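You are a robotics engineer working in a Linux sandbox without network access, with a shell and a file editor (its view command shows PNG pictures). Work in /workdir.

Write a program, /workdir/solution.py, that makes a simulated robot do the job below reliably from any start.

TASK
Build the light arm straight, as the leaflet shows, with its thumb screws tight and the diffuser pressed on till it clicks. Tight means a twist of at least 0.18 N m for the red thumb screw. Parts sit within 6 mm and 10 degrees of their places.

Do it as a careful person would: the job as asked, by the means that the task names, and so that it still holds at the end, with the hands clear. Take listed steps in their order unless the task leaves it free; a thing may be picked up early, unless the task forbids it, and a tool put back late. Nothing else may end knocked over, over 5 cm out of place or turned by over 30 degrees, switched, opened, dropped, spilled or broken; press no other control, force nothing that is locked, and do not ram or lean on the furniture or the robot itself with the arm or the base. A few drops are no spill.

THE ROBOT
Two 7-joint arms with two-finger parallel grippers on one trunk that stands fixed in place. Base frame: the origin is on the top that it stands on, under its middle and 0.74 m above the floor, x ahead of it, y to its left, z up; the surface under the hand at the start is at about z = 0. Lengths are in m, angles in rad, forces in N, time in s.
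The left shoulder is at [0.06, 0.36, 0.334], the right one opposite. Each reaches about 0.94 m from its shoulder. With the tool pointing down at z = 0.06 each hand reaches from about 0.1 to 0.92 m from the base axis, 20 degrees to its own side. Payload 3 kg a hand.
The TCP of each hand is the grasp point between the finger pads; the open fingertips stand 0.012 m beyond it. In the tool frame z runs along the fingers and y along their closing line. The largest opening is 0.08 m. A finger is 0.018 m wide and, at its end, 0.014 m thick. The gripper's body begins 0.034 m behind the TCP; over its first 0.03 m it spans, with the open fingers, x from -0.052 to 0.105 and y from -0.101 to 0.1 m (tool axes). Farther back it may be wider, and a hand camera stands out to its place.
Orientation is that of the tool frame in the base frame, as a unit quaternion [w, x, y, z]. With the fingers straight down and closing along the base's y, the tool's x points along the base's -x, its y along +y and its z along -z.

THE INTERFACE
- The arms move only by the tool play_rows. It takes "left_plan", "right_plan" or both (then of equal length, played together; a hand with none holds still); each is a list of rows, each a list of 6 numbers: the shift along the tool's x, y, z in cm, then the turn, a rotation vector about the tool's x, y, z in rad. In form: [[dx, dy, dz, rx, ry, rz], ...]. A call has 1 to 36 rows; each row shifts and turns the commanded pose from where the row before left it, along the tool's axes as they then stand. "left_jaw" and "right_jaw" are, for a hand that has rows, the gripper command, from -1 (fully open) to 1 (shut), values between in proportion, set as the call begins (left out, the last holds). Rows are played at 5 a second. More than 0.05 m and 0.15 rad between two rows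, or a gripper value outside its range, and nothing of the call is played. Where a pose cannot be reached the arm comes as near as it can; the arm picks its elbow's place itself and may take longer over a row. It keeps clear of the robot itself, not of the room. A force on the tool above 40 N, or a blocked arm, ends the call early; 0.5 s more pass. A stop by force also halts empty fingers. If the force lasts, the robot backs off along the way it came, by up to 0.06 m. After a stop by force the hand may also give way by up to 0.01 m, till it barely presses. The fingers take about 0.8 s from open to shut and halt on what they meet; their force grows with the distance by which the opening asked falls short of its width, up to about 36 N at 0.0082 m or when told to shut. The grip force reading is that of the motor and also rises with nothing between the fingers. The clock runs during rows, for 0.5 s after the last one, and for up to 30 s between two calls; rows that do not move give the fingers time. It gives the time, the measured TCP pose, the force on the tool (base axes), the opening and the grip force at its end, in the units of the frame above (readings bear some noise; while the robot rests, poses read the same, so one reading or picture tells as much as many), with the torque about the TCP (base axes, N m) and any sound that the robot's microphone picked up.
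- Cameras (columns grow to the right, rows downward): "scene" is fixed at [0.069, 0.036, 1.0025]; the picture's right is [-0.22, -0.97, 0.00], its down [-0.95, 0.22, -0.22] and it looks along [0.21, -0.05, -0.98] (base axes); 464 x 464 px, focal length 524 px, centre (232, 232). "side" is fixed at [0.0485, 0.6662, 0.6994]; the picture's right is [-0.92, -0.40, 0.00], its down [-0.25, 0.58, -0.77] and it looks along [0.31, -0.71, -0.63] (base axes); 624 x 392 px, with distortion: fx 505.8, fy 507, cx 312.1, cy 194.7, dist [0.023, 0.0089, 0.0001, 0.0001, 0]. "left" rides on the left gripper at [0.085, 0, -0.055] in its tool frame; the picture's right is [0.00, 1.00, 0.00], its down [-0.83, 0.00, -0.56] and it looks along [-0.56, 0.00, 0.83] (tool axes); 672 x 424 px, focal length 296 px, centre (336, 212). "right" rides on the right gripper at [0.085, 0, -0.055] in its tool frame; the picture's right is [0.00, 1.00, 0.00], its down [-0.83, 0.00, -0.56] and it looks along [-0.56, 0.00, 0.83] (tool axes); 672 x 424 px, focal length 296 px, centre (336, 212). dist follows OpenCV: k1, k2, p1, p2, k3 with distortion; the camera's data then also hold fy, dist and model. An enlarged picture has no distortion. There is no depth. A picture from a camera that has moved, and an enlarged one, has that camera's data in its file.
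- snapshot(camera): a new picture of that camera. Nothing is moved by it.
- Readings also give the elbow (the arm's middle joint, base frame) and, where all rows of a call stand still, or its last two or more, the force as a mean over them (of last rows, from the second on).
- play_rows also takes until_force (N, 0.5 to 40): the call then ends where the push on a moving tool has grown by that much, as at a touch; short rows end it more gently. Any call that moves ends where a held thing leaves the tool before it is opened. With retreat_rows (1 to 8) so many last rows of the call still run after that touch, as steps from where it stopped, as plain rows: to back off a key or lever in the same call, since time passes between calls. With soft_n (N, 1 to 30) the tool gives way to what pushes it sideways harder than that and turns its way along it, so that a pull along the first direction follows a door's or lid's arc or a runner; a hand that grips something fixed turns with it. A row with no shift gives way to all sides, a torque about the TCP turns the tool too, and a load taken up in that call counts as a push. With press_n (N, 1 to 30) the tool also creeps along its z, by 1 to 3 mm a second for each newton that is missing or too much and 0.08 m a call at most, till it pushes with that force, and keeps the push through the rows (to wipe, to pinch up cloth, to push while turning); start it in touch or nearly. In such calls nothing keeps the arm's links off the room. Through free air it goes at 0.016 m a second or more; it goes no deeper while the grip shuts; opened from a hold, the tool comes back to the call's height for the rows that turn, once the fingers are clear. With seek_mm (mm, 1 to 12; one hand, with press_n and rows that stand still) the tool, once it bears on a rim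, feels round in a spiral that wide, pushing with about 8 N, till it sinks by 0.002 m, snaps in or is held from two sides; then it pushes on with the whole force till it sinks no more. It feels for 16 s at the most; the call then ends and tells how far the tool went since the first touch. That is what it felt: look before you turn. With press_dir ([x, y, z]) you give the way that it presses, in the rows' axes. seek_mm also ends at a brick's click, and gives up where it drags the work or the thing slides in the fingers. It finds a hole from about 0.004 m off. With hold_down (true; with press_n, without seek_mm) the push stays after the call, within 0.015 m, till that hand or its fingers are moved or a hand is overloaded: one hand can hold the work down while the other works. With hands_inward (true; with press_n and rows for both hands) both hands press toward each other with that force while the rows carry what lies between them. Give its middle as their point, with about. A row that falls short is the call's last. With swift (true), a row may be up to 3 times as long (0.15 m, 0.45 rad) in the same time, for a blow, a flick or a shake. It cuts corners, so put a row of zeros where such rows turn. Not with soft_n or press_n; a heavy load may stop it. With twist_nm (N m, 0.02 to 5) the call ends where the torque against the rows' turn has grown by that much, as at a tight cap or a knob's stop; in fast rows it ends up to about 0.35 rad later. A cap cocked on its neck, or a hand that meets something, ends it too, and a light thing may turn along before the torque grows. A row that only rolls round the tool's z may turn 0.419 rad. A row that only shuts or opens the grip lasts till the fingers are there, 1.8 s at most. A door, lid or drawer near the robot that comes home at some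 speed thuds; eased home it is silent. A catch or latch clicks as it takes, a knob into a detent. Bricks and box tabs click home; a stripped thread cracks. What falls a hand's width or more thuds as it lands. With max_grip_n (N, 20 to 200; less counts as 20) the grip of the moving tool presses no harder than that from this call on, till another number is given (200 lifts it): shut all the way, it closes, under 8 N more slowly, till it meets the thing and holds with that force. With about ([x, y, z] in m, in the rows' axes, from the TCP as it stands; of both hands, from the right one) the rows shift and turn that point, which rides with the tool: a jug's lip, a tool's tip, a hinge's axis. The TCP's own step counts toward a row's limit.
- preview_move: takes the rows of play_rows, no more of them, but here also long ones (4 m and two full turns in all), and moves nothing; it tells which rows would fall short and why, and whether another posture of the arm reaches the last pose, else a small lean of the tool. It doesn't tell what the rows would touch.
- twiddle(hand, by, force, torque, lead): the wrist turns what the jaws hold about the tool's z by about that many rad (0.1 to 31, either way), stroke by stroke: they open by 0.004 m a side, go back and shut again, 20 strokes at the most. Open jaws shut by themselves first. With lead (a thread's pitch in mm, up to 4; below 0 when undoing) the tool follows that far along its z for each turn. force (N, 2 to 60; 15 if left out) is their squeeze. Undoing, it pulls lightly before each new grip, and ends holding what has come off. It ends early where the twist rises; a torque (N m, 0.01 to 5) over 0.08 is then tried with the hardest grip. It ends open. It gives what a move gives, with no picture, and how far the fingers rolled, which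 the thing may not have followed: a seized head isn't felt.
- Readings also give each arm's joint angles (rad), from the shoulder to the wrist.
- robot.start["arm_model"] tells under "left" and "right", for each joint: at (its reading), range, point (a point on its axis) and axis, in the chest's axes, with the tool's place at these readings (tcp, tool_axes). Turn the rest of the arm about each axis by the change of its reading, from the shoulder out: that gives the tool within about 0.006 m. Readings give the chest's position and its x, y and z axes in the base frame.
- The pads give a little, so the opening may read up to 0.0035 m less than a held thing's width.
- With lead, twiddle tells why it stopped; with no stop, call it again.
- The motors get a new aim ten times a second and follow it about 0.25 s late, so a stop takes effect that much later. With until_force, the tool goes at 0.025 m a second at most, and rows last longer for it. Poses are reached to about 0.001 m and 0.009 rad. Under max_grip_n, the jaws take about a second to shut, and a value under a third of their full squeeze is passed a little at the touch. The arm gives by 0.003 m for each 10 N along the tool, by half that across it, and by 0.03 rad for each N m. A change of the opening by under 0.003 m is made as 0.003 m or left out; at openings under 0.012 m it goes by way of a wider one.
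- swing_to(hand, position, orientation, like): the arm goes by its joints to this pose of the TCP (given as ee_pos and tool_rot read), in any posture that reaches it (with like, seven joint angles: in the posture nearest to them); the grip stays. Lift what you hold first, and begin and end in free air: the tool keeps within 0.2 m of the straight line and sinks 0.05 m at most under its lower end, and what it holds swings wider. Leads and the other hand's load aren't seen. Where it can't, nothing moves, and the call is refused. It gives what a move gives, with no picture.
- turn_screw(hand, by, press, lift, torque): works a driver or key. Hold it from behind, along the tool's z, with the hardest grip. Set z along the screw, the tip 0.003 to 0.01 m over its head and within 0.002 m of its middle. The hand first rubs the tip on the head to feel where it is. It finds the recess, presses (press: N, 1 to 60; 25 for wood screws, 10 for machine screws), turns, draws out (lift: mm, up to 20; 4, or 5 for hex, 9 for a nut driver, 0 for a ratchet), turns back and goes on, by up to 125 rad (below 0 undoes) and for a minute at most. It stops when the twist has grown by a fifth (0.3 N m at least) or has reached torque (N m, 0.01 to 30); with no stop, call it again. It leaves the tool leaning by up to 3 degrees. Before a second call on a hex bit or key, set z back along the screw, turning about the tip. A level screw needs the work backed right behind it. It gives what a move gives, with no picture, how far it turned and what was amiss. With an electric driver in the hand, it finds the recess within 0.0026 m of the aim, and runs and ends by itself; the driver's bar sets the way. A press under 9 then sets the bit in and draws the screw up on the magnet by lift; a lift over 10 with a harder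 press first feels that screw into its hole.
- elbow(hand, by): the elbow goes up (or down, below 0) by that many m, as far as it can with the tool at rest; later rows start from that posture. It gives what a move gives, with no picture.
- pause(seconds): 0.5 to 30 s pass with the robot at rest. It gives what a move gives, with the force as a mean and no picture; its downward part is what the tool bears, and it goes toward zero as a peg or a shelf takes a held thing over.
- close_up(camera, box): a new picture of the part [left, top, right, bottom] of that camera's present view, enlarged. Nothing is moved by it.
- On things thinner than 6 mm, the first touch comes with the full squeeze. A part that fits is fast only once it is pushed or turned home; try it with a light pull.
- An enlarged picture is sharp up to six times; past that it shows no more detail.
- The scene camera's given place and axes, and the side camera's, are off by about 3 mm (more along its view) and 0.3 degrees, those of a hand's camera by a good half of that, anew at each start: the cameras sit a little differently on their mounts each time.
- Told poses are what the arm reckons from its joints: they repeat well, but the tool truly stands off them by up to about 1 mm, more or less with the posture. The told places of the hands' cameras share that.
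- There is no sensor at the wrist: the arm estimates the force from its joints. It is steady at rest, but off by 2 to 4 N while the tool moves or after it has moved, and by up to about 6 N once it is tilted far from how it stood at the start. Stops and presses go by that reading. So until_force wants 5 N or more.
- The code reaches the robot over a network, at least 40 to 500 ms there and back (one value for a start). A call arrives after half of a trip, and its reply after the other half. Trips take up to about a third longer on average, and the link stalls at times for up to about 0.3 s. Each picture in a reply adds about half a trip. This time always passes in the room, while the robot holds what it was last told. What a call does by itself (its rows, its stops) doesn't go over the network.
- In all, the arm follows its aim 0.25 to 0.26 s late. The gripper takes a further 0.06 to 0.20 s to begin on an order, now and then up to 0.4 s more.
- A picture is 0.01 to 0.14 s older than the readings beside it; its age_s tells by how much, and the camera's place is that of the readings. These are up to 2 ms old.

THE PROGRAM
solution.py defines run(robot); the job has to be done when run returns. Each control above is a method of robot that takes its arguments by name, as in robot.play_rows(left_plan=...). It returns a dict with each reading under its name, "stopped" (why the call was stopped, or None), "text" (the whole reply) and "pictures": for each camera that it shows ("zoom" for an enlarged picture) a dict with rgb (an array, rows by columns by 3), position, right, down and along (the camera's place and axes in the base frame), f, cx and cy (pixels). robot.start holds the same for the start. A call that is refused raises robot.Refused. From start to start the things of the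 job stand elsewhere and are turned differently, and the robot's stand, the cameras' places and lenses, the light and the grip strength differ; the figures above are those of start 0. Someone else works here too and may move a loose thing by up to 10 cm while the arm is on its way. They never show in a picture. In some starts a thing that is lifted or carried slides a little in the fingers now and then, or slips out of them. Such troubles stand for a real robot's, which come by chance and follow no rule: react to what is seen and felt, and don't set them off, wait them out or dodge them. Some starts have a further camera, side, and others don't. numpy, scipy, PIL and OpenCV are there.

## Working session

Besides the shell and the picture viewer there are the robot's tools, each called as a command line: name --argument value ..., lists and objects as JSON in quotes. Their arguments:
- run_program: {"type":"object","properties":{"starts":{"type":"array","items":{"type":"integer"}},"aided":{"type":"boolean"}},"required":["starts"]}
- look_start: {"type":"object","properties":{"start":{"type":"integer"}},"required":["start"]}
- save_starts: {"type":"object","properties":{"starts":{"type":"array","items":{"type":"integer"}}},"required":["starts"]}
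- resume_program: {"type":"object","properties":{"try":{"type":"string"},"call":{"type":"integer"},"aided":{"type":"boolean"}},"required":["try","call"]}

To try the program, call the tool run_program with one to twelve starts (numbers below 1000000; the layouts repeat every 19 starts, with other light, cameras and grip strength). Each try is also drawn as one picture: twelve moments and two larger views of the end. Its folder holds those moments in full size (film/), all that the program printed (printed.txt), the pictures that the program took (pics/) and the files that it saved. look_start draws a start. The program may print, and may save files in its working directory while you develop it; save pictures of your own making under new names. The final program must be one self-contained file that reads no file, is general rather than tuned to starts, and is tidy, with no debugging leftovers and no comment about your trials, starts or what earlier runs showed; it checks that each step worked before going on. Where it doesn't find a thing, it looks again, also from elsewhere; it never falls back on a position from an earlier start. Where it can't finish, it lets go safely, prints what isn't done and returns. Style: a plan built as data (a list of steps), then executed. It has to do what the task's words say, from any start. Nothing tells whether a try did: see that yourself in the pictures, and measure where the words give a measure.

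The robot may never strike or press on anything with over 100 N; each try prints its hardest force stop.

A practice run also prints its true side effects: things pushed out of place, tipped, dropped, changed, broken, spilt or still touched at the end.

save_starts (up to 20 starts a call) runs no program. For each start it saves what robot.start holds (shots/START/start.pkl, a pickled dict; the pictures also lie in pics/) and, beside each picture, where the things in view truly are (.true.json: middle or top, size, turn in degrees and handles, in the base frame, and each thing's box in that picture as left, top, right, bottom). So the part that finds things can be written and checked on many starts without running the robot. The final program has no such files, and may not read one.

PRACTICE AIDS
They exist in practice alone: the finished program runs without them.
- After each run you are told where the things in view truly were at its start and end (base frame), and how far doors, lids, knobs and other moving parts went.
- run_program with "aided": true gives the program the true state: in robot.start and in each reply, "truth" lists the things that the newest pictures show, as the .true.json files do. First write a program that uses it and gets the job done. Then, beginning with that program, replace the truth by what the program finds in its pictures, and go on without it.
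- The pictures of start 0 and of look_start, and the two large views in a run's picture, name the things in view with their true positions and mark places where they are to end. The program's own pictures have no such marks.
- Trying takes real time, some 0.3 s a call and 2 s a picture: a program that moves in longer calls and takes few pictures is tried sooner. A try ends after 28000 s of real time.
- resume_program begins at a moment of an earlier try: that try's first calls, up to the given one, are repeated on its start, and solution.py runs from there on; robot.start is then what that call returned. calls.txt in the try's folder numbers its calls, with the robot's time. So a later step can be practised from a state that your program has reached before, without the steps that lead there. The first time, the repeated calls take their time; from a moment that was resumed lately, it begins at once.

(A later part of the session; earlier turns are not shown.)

```bash
cd /workdir && cp solution.py tmp/solution_033.py && sed -n 420,900p solution.py
```

```text
    return [(BALLS[radius], pose(centre)) for link, radius, centre
            in zip(BALL_LINK, BALL_RADIUS, balls(link_frames(hand, q))[0]) if link < 8]


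# ---------------------------------------------------------------- seeing
def likeness(colour, rgb):
    """How much these white-balanced pixels look like the colour: above 0 where they do."""
    r, g, b = np.moveaxis(np.log(rgb + 0.07), -1, 0)
    if colour == "red":
        return np.minimum(r - g, r - b) - 0.5
    if colour == "gold":
        return np.minimum(g - b - 0.45, r - g + 0.1)
    if colour == "blue":
        return b - r - 0.65
    if colour == "grey":
        return 2 * (r - b + 0.13)
    return (r + g + b) / (3 if colour == "white" else -3)


def camera_pose(picture):
    return frame(picture["position"], picture["along"], picture["right"])


class View:
    """A picture, with the pose of its camera and the colour that grey has in it."""

    def __init__(self, picture, camera, grey):
        self.picture, self.grey, self.shape = picture, grey, picture["rgb"].shape[:2]
        self.camera, self.eye = camera, camera[:3, 3]
        self.f, self.centre = picture["f"], np.array([picture["cx"], picture["cy"]]) - 0.5

    @cached_property
    def rgb(self):
        return cv2.GaussianBlur(self.picture["rgb"].astype(np.float32), (0, 0), 0.6) / np.float32(self.grey)

    def local(self, P):
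        return (P - self.eye) @ self.camera[:3, :3]

    def project(self, P):
        d = self.local(P)
        return self.centre + self.f * d[..., :2] / np.maximum(d[..., 2:], 0.004)

    def pixel(self, P):
        """The size of a pixel at P."""
        return self.local(P)[..., 2] / self.f

    def shows(self, uv, border=0):
        return ((uv >= border) & (uv <= np.array(self.shape[::-1]) - 1 - border)).all(-1)

    def on_level(self, uv, z):
        """The points at height z that these pixels show."""
        d = (np.asarray(uv, float) - self.centre) / self.f
        ray = np.concatenate([d, np.ones_like(d[..., :1])], -1) @ self.camera[:3, :3].T
        return self.eye + ray * ((z - self.eye[2]) / np.minimum(ray[..., 2:], -1e-3))

    def sample(self, image, uv):
        return cv2.remap(image, uv.astype(np.float32), None, cv2.INTER_LINEAR, borderMode=cv2.BORDER_REPLICATE)

    def in_front(self, P):
        """What is left of a convex piece with these corners when it is cut off just before the lens."""
        depth = self.local(P)[:, 2] - 0.015
        a, b = depth > 0, depth <= 0
        cuts = P[a, None] + (depth[a, None] / (depth[a, None] - depth[b]))[..., None] * (P[b] - P[a, None])
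        return np.vstack([P[a], cuts.reshape(-1, 3)])

    def mask(self, solids, grow=0):
        mask = np.zeros(self.shape, np.uint8)
        for piece, T in solids:
            if len(P := self.in_front(apply(T, piece.corners))):
                fill(mask, self.project(P))
        return cv2.dilate(mask, np.ones((2 * grow + 1,) * 2, np.uint8)).astype(bool)


def fill(mask, uv, value=1):
    corners = cv2.convexHull(np.clip(uv, -2e5, 2e5).astype(np.float32))
    cv2.fillConvexPoly(mask, np.round(corners * 16).astype(np.int32), value, shift=4)


def outline(view, pieces, T, spacing):
    """Points along the outline that these pieces have in the view, and its outward normals there."""
    mask, points, normals = np.zeros(view.shape, np.uint8), [], []
    for piece in pieces:
        P = apply(T, piece.corners)
        uv = view.project(P)
        fill(mask, uv)
        ring = cv2.convexHull(uv.astype(np.float32), returnPoints=False)[:, 0]
        after = np.roll(ring, -1)
        edge = uv[after] - uv[ring]
        length = np.linalg.norm(edge, axis=1) + 1e-9
        run = np.cumsum(length)
        steps = np.arange(spacing / 2, run[-1], spacing)
        i = np.searchsorted(run, steps)
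        points.append(P[after[i]] + (P[ring[i]] - P[after[i]]) * ((run[i] - steps) / length[i])[:, None])
        normals.append(edge[i, ::-1] * [1, -1] / length[i, None])
    P, normal = np.vstack(points), np.vstack(normals)
    outside = view.project(P) + 1.8 * normal
    keep = view.shows(outside, 5)
    u, v = np.round(outside[keep]).astype(int).T
    keep[keep] = mask[v, u] == 0
    return P[keep], normal[keep]


def hidden(view, P, solids, margin):
    """Which of the points lie behind, or within a margin of being behind, one of the (piece, pose) pairs."""
    result = np.zeros(len(P), bool)
    for piece, T in solids:
        back = inv(T)
        result |= piece.hides(apply(back, view.eye), apply(back, P), margin)
    return result


def edge_offsets(view, colour, uv, normal, reach):
    """How far out along each normal the colour ends, in pixels, and how clear that edge is."""
    s = np.arange(-reach - 4, reach + 5)
    line = uv[:, None] + s[:, None] * normal[:, None]
    beside = normal[:, None, ::-1] * [1.2, -1.2]
    rgb = sum(view.sample(view.rgb, line + k * beside) for k in (-1, 0, 1)) / 3
    like = likeness(colour, rgb)
    if colour in ("white", "pale"):
        step = np.log(rgb[:, 2:-6] + 0.07) - np.log(rgb[:, 6:-2] + 0.07)
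        strength = np.minimum(np.maximum(step.max(-1), -0.6 * step.min(-1)), 0.25) / 0.25
    elif colour == "dark":
        strength = np.minimum(like[:, 2:-6] - like[:, 6:-2], 0.7) / 0.7 * (like[:, 2:-6] > 0.2)
    elif colour == "grey":
        like = np.clip(like, -0.3, 0.3)
        strength = (like[:, 2:-6] - like[:, 6:-2]) / 0.6
    else:
        behind = np.maximum(np.median(like[:, -4:], axis=1), likeness(colour, np.ones(3)))
        like = np.clip(like - behind[:, None], 0.05, 0.4)
        strength = (like[:, 2:-6] - like[:, 6:-2]) / 0.35
    best = np.argmax(strength * (1 - 0.5 * (s[4:-4] / (reach + 1)) ** 2), axis=1)
    rows, near = np.arange(len(uv))[:, None], best[:, None] + np.arange(1, 6)
    change = ((rgb[:, 2:] - rgb[:, :-2]) ** 2).sum(-1)[rows, near] ** 2 + 1e-12
    return (change * s[near + 1]).sum(1) / change.sum(1), strength[rows[:, 0], best]


def outline_errors(view, kind, T, hiders, reach):
    """The visible outline of a thing at T, and how far from it the picture has its edges."""
    pixel = view.pixel(apply(T, kind.middle))
    spacing = max(2.0, kind.radius / pixel / 40)
    found = []
    for colour, pieces in kind.layers.items():
        if colour is not None:
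            P, normal = outline(view, pieces, T, spacing)
            rest = [(piece, T) for other in kind.layers if other != colour for piece in kind.layers[other]]
            seen = ~(hidden(view, P, hiders, 0.7 * MM + pixel) | hidden(view, P, rest, -0.2 * MM))
            P, normal = P[seen], normal[seen]
            if len(P):
                found.append((P, normal, *edge_offsets(view, colour, view.project(P), normal, reach)))
    return [np.concatenate(column) for column in zip(*found)]


def in_the_way(view, kind, T, solids):
    """Those of the (piece, pose) pairs that could hide some of a thing near T."""
    middle = apply(T, kind.middle)
    return [(piece, at) for piece, at in solids if piece.hides(
        apply(inv(at), view.eye), apply(inv(at), middle[None]), kind.radius + 8 * MM)[0]]


def exposed(view, kind, T, hiders):
    """A kind without those of its pieces that are all but hidden, such as a prong within a joint."""
    layers = {colour: [piece for piece in pieces if hidden(view, apply(T, piece.points), hiders, MM).mean() < 0.85]
              for colour, pieces in kind.layers.items()}
    part = copy(kind)
    part.layers = {colour: pieces for colour, pieces in layers.items() if pieces}
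    return part


def fit(view, kind, guess, hiders, reach, shift, tilt, axes=np.eye(3)):
    """The pose near the guess whose outline lies on the picture's edges, and the share of it that does.

    Shift and tilt tell how far from the guess it is expected along and about the axes.
    """
    hiders = in_the_way(view, kind, guess, hiders)
    T, blur, pixel = guess, 0.0, view.pixel(apply(guess, kind.middle))
    if pixel <= 0:
        return guess, 0.0
    shown, basis = exposed(view, kind, guess, hiders), block_diag(axes, axes, 1)
    trust = basis / np.array([*shift, *tilt, 0.4 * pixel]) ** 2 @ basis.T
    for share in (1, 1, 0.7, 0.5, 0.35, 0.25, 0.15, 0.1, 0, 0):
        pixels = max(3, int(share * reach / pixel))
        errors = outline_errors(view, shown, T, hiders, pixels)
        if not errors or len(errors[0]) < 20:
            return guess, 0.0
        P, normal, offset, strength = errors
        d, middle = view.local(P), apply(T, kind.middle)
        way = np.column_stack([normal, -(normal * d[:, :2]).sum(1) / d[:, 2]]) @ view.camera[:3, :3].T
        J = np.column_stack([way, np.cross(P - middle, way), np.ones(len(P))])
        error = offset * view.pixel(P) - blur
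        off = np.array([*(middle - apply(guess, kind.middle)), *rotvec(T[:3, :3] @ guess[:3, :3].T), blur])
        step, scale = np.zeros(7), pixels * pixel / 3
        for _ in range(3):
            weight = np.clip(strength, 0, 0.6) / (1 + ((error - J @ step) / scale) ** 2) ** 2
            weight *= 60 / len(P) / (0.5 * scale + 0.03 * MM) ** 2
            step = np.linalg.solve(J.T @ (weight[:, None] * J) + trust, J.T @ (weight * error) - trust @ off)
        T = pose(middle + step[:3], rot(step[3:6])) @ pose(-middle) @ T
        blur += step[6]
    agreement = (strength > 0.15) * np.exp(-((error - J @ step) / (0.15 * MM + 0.8 * pixel)) ** 2)
    lamp_prongs = (kind is LAMP) & (apply(inv(T), P)[:, 0] < -25 * MM)
    return T, np.average(agreement, weights=1 + 2 * lamp_prongs)


def best_fit(view, kind, guesses, *terms, jointed=False):
    """The best of the fits from several guesses. Round things are also tried with their lobes or prongs turned."""
    spins = {SCREW: (0, 0.26, -0.26), LAMP: (0,) if jointed else (0, 0.17, -0.17, 0.36, -0.36)}.get(kind, (0,))
    fits = [(*fit(view, kind, T @ turn(z=spin), *terms), spin) for T in guesses for spin in spins]
    return max(fits, key=lambda found: found[1] - 0.05 * (kind is LAMP and found[2] != 0))[:2]


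def find_plate(view, size, xs, yaws):
    """The pose of a grey rectangle on the blue table whose middle has its x in this range."""
    cell, best = 2 * MM, (-np.inf, None)
    grid = np.stack(np.meshgrid(np.arange(-0.1, 0.9, cell), np.arange(-0.6, 0.6, cell), [0], indexing="ij"),
                    -1)[:, :, 0]
    for yaw in yaws:
        P = apply(turn(z=yaw), grid)
        uv = view.project(P)
        top = view.sample(likeness("grey", view.rgb), uv)
        top = np.clip(top - np.median(top[100:300, 150:450]), -0.4, 0.4) * view.shows(uv)
        inner, edge, outer = (cv2.boxFilter(top, -1, tuple(int(side / cell) + grow for side in size[::-1]),
                                            normalize=False) for grow in (-10, 0, 10))
        contrast = np.where((P[..., 0] > xs[0]) & (P[..., 0] < xs[1]), 2 * edge - inner - outer, -np.inf)
        if contrast.max() > best[0]:
            best = contrast.max(), pose(P.reshape(-1, 3)[contrast.argmax()]) @ turn(z=yaw)
    return best[1]


def relative_light(view, known, on_board):
    """The logarithm of each pixel's brightness over that of the ground around it."""
    light = np.log(view.rgb.mean(-1) + 0.07)
    for ground in (known & on_board, known & ~on_board):
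        if ground.any():
            light[ground] -= np.median(light[ground])
    light[~known] = 0
    scale = min(1.0, 4 * MM ** -1 * view.pixel(view.on_level(view.centre, 0)) / 16)
    small = cv2.resize(light, None, fx=scale, fy=scale, interpolation=cv2.INTER_AREA)
    around = cv2.medianBlur(np.clip(small * 128 + 128, 0, 255).astype(np.uint8), 27)
    return light - cv2.resize(around / np.float32(128) - 1, light.shape[::-1])


def evidence(view, known, on_board):
    """For each colour, a picture that runs from -1 (surely not) over 0 (can't tell) to 1 (surely so)."""
    maps = {colour: likeness(colour, view.rgb) / 0.2 for colour in ("red", "gold", "blue")}
    plain = -np.max(list(maps.values()), axis=0)
    light = relative_light(view, known, on_board)
    maps["dark"] = np.minimum((-light - 0.45) / 0.2, plain)
    maps["white"] = np.minimum((light - 0.06) / 0.08, likeness("grey", view.rgb) / 0.2 + 0.5)
    maps["pale"] = np.maximum(maps["white"], 0)
    return {colour: (np.clip(image, -1, 1) * known).astype(np.float32) for colour, image in maps.items()}


def stencils(view, kind, T, origin, scale, size):
    """Where each colour of a thing at T shows, in a square patch of the view."""
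    patch, beneath = np.zeros((size, size), np.uint8), []
    for number, (colour, pieces) in enumerate(kind.layers.items(), 1):
        for piece in pieces if colour else ():
            P = apply(T, piece.corners)
            if not hidden(view, P.mean(0)[None], beneath, -0.2 * MM)[0]:
                fill(patch, (view.project(P) - origin) * scale, number)
        beneath += [(piece, T) for piece in pieces]
    return {colour: np.float32(patch == number) for number, colour in enumerate(kind.layers, 1) if colour}


def match(view, maps, kind, T, slack):
    """Slides a thing at T on its level to where the evidence for it is greatest: that sum, its share, the pose."""
    middle = apply(T, kind.middle)
    scale = min(1.0, view.pixel(middle) / MM)
    half, extra = (int(length / view.pixel(middle) * scale) + 2 for length in (1.2 * kind.radius, slack))
    uv = view.project(middle)
    warp = np.column_stack([np.eye(2) * scale, half + extra - uv * scale])
    total = area = 0
    for colour, stencil in stencils(view, kind, T, uv - half / scale, scale, 2 * half + 1).items():
        patch = cv2.warpAffine(maps[colour], warp, (2 * (half + extra) + 1,) * 2)
        total, area = total + cv2.matchTemplate(patch, stencil, cv2.TM_CCORR), area + stencil.sum()
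    row, column = np.unravel_index(total.argmax(), total.shape)
    there = view.on_level(uv + (np.array([column, row]) - extra) / scale, middle[2])
    return total.max() * (view.pixel(middle) / scale) ** 2, total.max() / max(area, 1), moved(T, there - middle)


def spots(view, maps, kind, most):
    """Pixels round which there is much of a kind's colours, the likeliest first."""
    image = np.max([maps[colour] for colour in kind.layers if colour], axis=0).clip(0, 1)
    width = kind.radius / view.pixel(view.on_level(view.centre, 0))
    image = cv2.blur(image, (int(width) | 1,) * 2)
    found = []
    while len(found) < most and image.max() > 0.12:
        found.append(np.array(np.unravel_index(image.argmax(), image.shape)[::-1]))
        cv2.circle(image, found[-1].tolist(), int(1.2 * width), 0, -1)
    return found


# ---------------------------------------------------------------- what is where
PARTS = {SCREW: 3, BLUE: 1, GOLD: 1, LAMP: 1, DIFFUSER: 1}
SURE = 0.6
MOUNTS = Kind("robot's mounts", {None: [lathe([(56, 0), (56, 70)], sides=12), block((-90, 78), (-30, 30), (0, 104))]
                                 + [block((-95, 140), (s * 265, s * 455), (0, 25)) for s in (1, -1)]})
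DIFFUSER_FLIP = pose([0, 0, 10.8 * MM]) @ turn(x=np.pi)  # Turns it over within the same outline.
HOLDER_SEATS = [pose([x * MM, 68 * MM, 50.5 * MM]) for x in (99.5, 143.5, 187.5)]


class World:
    def __init__(self):
        self.board = self.holder = self.leaflet = None
        self.mounts = Thing(MOUNTS, np.eye(4))
        self.built, self.loose, self.wanted = [], [], dict(PARTS)

    def set_board(self, T):
        self.board, self.holder = Thing(BOARD, T), Thing(HOLDER, T)

    @property
    def room(self):
        """The far wall's x and the right wall's y."""
        return self.board.middle[:2] + [0.40, -0.62]

    def things(self, without=()):
        return [thing for thing in [self.holder] + self.built + self.loose if thing not in without]

    def missing(self, kind):
        return self.wanted[kind] - sum(thing.kind is kind for thing in self.loose)

    def forget(self, thing):
        self.loose = [other for other in self.loose if other is not thing]

    def mount(self, thing):
        self.loose.remove(thing)
        self.built.append(thing)
        self.wanted[thing.kind] -= 1

    def unmount(self):
        self.loose.append(self.built.pop())
        self.wanted[self.loose[-1].kind] += 1

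    def weld(self):
        """From now on the last link and its tight screw count as one thing."""
        link, screw = self.built[-2:]
        knob = [Solid(apply(inv(link.T) @ screw.T, piece.corners)) for piece in SCREW.layers["red"]]
        kind = Kind(link.kind.name, {"red": knob, **link.kind.layers}, plug=link.kind.plug, fork=link.kind.fork)
        self.built[-2:] = [Thing(kind, link.T)]

    def solids(self, without=()):
        return [pair for thing in self.things(without) + [self.leaflet, self.mounts] for pair in thing.solids]

    def inside_board(self, P):
        """How far within the board's edge these points are."""
        low, high = BOARD.corners.min(0), BOARD.corners.max(0)
        return -box_distance(apply(inv(self.board.T), P)[..., :2], low[:2], high[:2])

    def ground(self, P, margin=0.0):
        return np.where(self.inside_board(P) > -margin, BOARD_TOP, 0.0)

    def altitude(self, P):
        """How high a thing with these points floats above the ground. At the board's edge, either level will do."""
        return np.clip(0, *((P[:, 2] - self.ground(P, margin)).min() for margin in (2.5 * MM, -2.5 * MM)))

    def on_table(self, P):
        return (P[..., 0] > 0.02) & (P[..., 0] < self.room[0]) & (P[..., 1] > self.room[1]) & (P[..., 1] < 0.55)

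    def maps(self, view, hiders):
        """The evidence for loose things in a view."""
        ground = view.on_level(np.stack(np.mgrid[:view.shape[0], :view.shape[1]][::-1], -1), BOARD_TOP)
        grow = int(np.clip(2 * MM / view.pixel(view.on_level(view.centre, 0)), 1, 12))
        known = self.on_table(ground) & ~view.mask([pair for pair in hiders if pair[0] not in HOLDER.solids], grow)
        holder = view.mask(self.holder.solids, grow)
        maps = evidence(view, known & ~holder, self.inside_board(ground) > 0)
        maps["red"] += known * holder * np.clip(likeness("red", view.rgb) / 0.2, 0, 1)
        return maps

    def rested(self, view, kind, T, hiders):
        """Fits a thing once more, now with the knowledge that it lies on the ground."""
        up = max(kind.ups, key=lambda axis: axis @ T[2, :3])
        inside = self.inside_board(apply(T, kind.points))
        flat = kind is not SCREW and up @ T[2, :3] > 0.95 and not inside.min() < 2 * MM < inside.max() + 4 * MM
        middle = apply(T, kind.middle)
        prior = pose(middle, rot(np.cross(T[:3, :3] @ up, UP)) if flat else np.eye(3)) @ pose(-middle) @ T
        ray = middle - view.eye
        prior = moved(prior, -ray / ray[2] * self.altitude(apply(prior, kind.points)))
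        tilt = 0.004 if flat else 0.1
        return fit(view, kind, prior, hiders, 2 * MM, (5 * MM, 5 * MM, 1 * MM), (tilt, tilt, 0.2))

    def propped(self, P):
        """Whether a thing with these points lies off the ground, on the holder or on what has been built."""
        return (any(thing.distance(P).min() < 2 * MM for thing in [self.holder] + self.built)
                and bool(self.altitude(P) > 4 * MM))

    def plausibility(self, kind, T):
        """Near 1 for a pose in which a thing rests on the ground or in the holder; the usual ways up come first."""
        P = apply(T, kind.points)
        if kind is SCREW and T[2, 2] > 0.9 and self.holder.distance(P).min() < -5 * MM:
            return 1 / (1 + ((T - self.holder.T @ HOLDER_SEATS[0])[2, 3] / (8 * MM)) ** 2)
        usual = 1.0 if (T[2, 2] > 0.8) != (kind is SCREW) else 0.85 if kind is DIFFUSER else 0.92
        return usual * (0.85 if self.propped(P) else 1 / (1 + (self.altitude(P) / (8 * MM)) ** 2))

    def identify(self, view, maps, kind, uv, hiders, known=()):
        """The best pose for a thing of this kind near a pixel, and how well it agrees with the picture."""
        place = view.on_level(uv, BOARD_TOP + 10 * MM)
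        place[2] = self.ground(place)
        guesses = []
        for up in kind.ups:
            round_ = kind in (SCREW, DIFFUSER) and abs(up[2]) > 0.9
            tried = [match(view, maps, kind, kind.lying(up, yaw, place), kind.radius)
                     for yaw in np.arange(1 if round_ else 24) * np.pi / 12]
            best = int(np.argmax([total for total, _, _ in tried]))
            guesses += [tried[best]] + ([tried[best - 12]] if kind.fork else [])
        most, terms = max(total for total, _, _ in guesses), (hiders, 5 * MM, (8 * MM, 8 * MM, 4 * MM), (0.2,) * 3)
        free = [best_fit(view, kind, [T], *terms)
                for T in [T for total, _, T in guesses if total > 0.6 * most] + list(known)]
        if kind is DIFFUSER:
            free += [fit(view, kind, T @ DIFFUSER_FLIP, *terms) for T, _ in free]
        fits = [self.rested(view, kind, T, hiders) for T, _ in free]
        fits += [(T, share) for T, share in free if self.propped(apply(T, kind.points))]
        for seat in HOLDER_SEATS if kind is SCREW else ():
            T = self.holder.T @ seat
            if np.linalg.norm(view.project(T[:3, 3]) - uv) * view.pixel(T[:3, 3]) < 0.025:
                fits.append(best_fit(view, kind, [T], hiders, 4 * MM, (2 * MM, 2 * MM, 1 * MM), (0.02, 0.02, 1)))
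        sums = [match(view, maps, kind, T, 0) for T, _ in fits]
        most = max([1e-9] + [total for total, _, _ in sums])
        rated = [((share + total / most) / 2 * np.clip(filled / 0.4, 0, 1) * np.clip(share / 0.4, 0, 1)
                  * self.plausibility(kind, T), T) for (T, share), (total, filled, _) in zip(fits, sums)]
        return max(rated, key=lambda pair: pair[0], default=(0.0, None))

    def search(self, view, hiders):
        """Adds those of the missing things that lie well within the view to the loose ones."""
        maps = self.maps(view, hiders)
        for kind in PARTS:
            passed = 0
            while self.missing(kind) and passed < 3 and len(candidates := spots(view, maps, kind, passed + 1)) > passed:
                score, T = self.identify(view, maps, kind, candidates[passed], hiders)
                if score < SURE or not view.shows(view.project(apply(T, kind.extremes)), 3).all():
                    passed += 1
                    continue
                self.loose.append(Thing(kind, T))
                hiders = hiders + self.loose[-1].solids
                covered = view.mask(self.loose[-1].solids, 2)
                for image in maps.values():
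                    image[covered] = 0


# ---------------------------------------------------------------- moving
OTHER = {"left": "right", "right": "left"}
PARKED = {"left": tool_down([0.54, 0.39, 0.35], 0), "right": tool_down([0.54, -0.38, 0.35], 0)}
WAITING = {"left": tool_down([0.42, 0.36, 0.13], 0), "right": tool_down([0.42, -0.36, 0.13], 0)}
HOVER = 0.115
CLUTTER_TOP = 0.06
LEAFLET_TOP = 0.27
EASY_LOW = np.array([-2.7, -1.6, -1.35, 0.25, -2.3, -0.15, -3.5])
EASY_HIGH = np.array([2.7, 1.6, 1.35, 2.92, 2.3, 3.0, 1.93])


class Trouble(Exception):
    """Something did not go as planned."""


class Undone(Trouble):
    """What the step before had put in place is no longer so."""


def way_up(tool):
    """The steepest way that runs along the pads' faces."""
    return unit(UP - tool[:3, 1] * tool[2, 1])


def above(tool):
    return moved(tool, way_up(tool) * max(HOVER - tool[2, 3], 0) / way_up(tool)[2])


def easy(Q, roll):
    """The postures that are clear of the joints' ends, with the elbow up, the wrist not flipped and room to roll."""
    slack = roll * np.eye(7)[6]
    upright = Q[:, 5] > np.abs(Q[:, 4]) - 1.3
    steady = Q[:, 3] < EASY_HIGH[3] - 0.25 * (np.abs(Q[:, 2]) - 0.5)  # Else the elbow swings wide as the tool moves.
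    return Q[((Q > EASY_LOW + slack) & (Q < EASY_HIGH - slack)).all(1) & upright & steady]


def discomfort(Q):
    """What speaks against each posture: joints near their ends, the elbow and wrist far off the arm's plane."""
    slack = np.minimum(Q - JOINT_LOW, JOINT_HIGH - Q)
    return (0.08 / slack).sum(-1) + Q ** 2 @ [0.2, 0, 0.6, 0, 0.25, 0, 0] + 4 * np.maximum(0.25 - Q[..., 5], 0)


class Arms:
    """Moves the arms clear of the room and of each other, and keeps track of them and of what they hold."""
```

View /workdir/runs/033_start121/film.png

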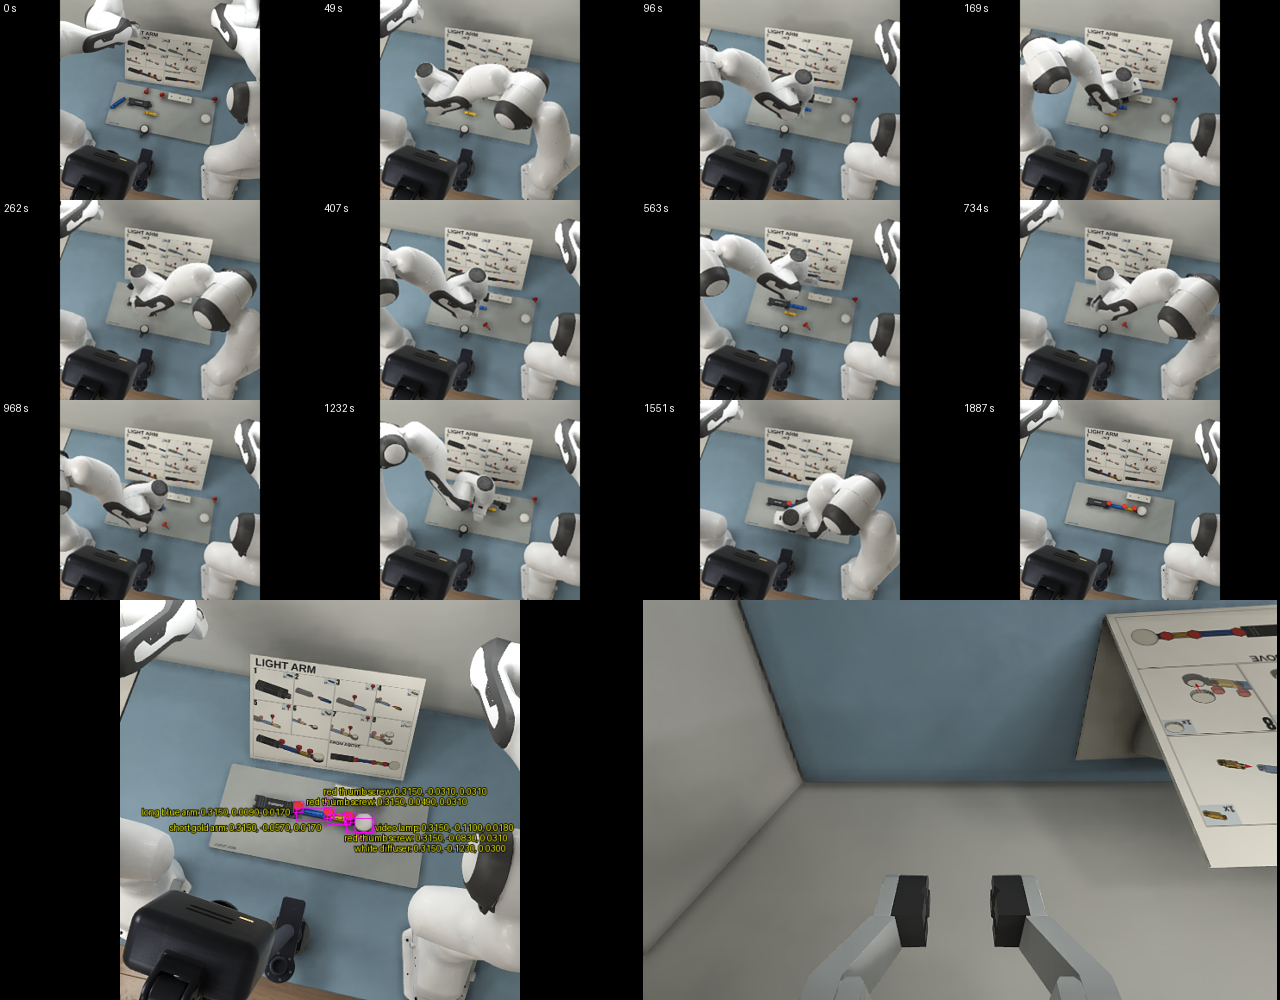

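```bash
cd /workdir && ls runs/033_start121 && cat runs/033_start121/printed.txt && grep -n -i "click\|snap\|thud\|crack\|twiddle" runs/033_start121/calls.txt | cut -c1-260 | head -40
```

```text
calls.txt
film
film.png
pics
printed.txt
solution.py
Done: find the board and the hand grip
Done: slide the long blue arm into the grip
Trying to stand the first thumb screw in its joint: the red thumb screw does not go into the joint
Trying to slide the long blue arm into the grip: the long blue arm does not sit right in its joint
Done: slide the long blue arm into the grip
Trying to stand the first thumb screw in its joint: the red thumb screw slipped out of the right hand
Done: stand the first thumb screw in its joint
Done: tighten the first thumb screw
Done: slide the short gold arm into the blue one
Done: stand the second thumb screw in its joint
Done: tighten the second thumb screw
Done: slide the lamp into the gold arm
Done: stand the third thumb screw in its joint
Done: tighten the third thumb screw
Done: set the diffuser on the lamp
Done: press the diffuser on till it clicks
6:6 7.6 s snapshot
12:12 15.6 s snapshot
16:16 20.2 s snapshot
449:449 810.5 s twiddle
450:450 872.7 s twiddle
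451:451 917.3 s twiddle
602:602 1231.7 s twiddle
603:603 1293.2 s twiddle
604:604 1325.2 s twiddle
785:785 1700.8 s twiddle
786:786 1761.9 s twiddle
787:787 1795.1 s twiddle
```

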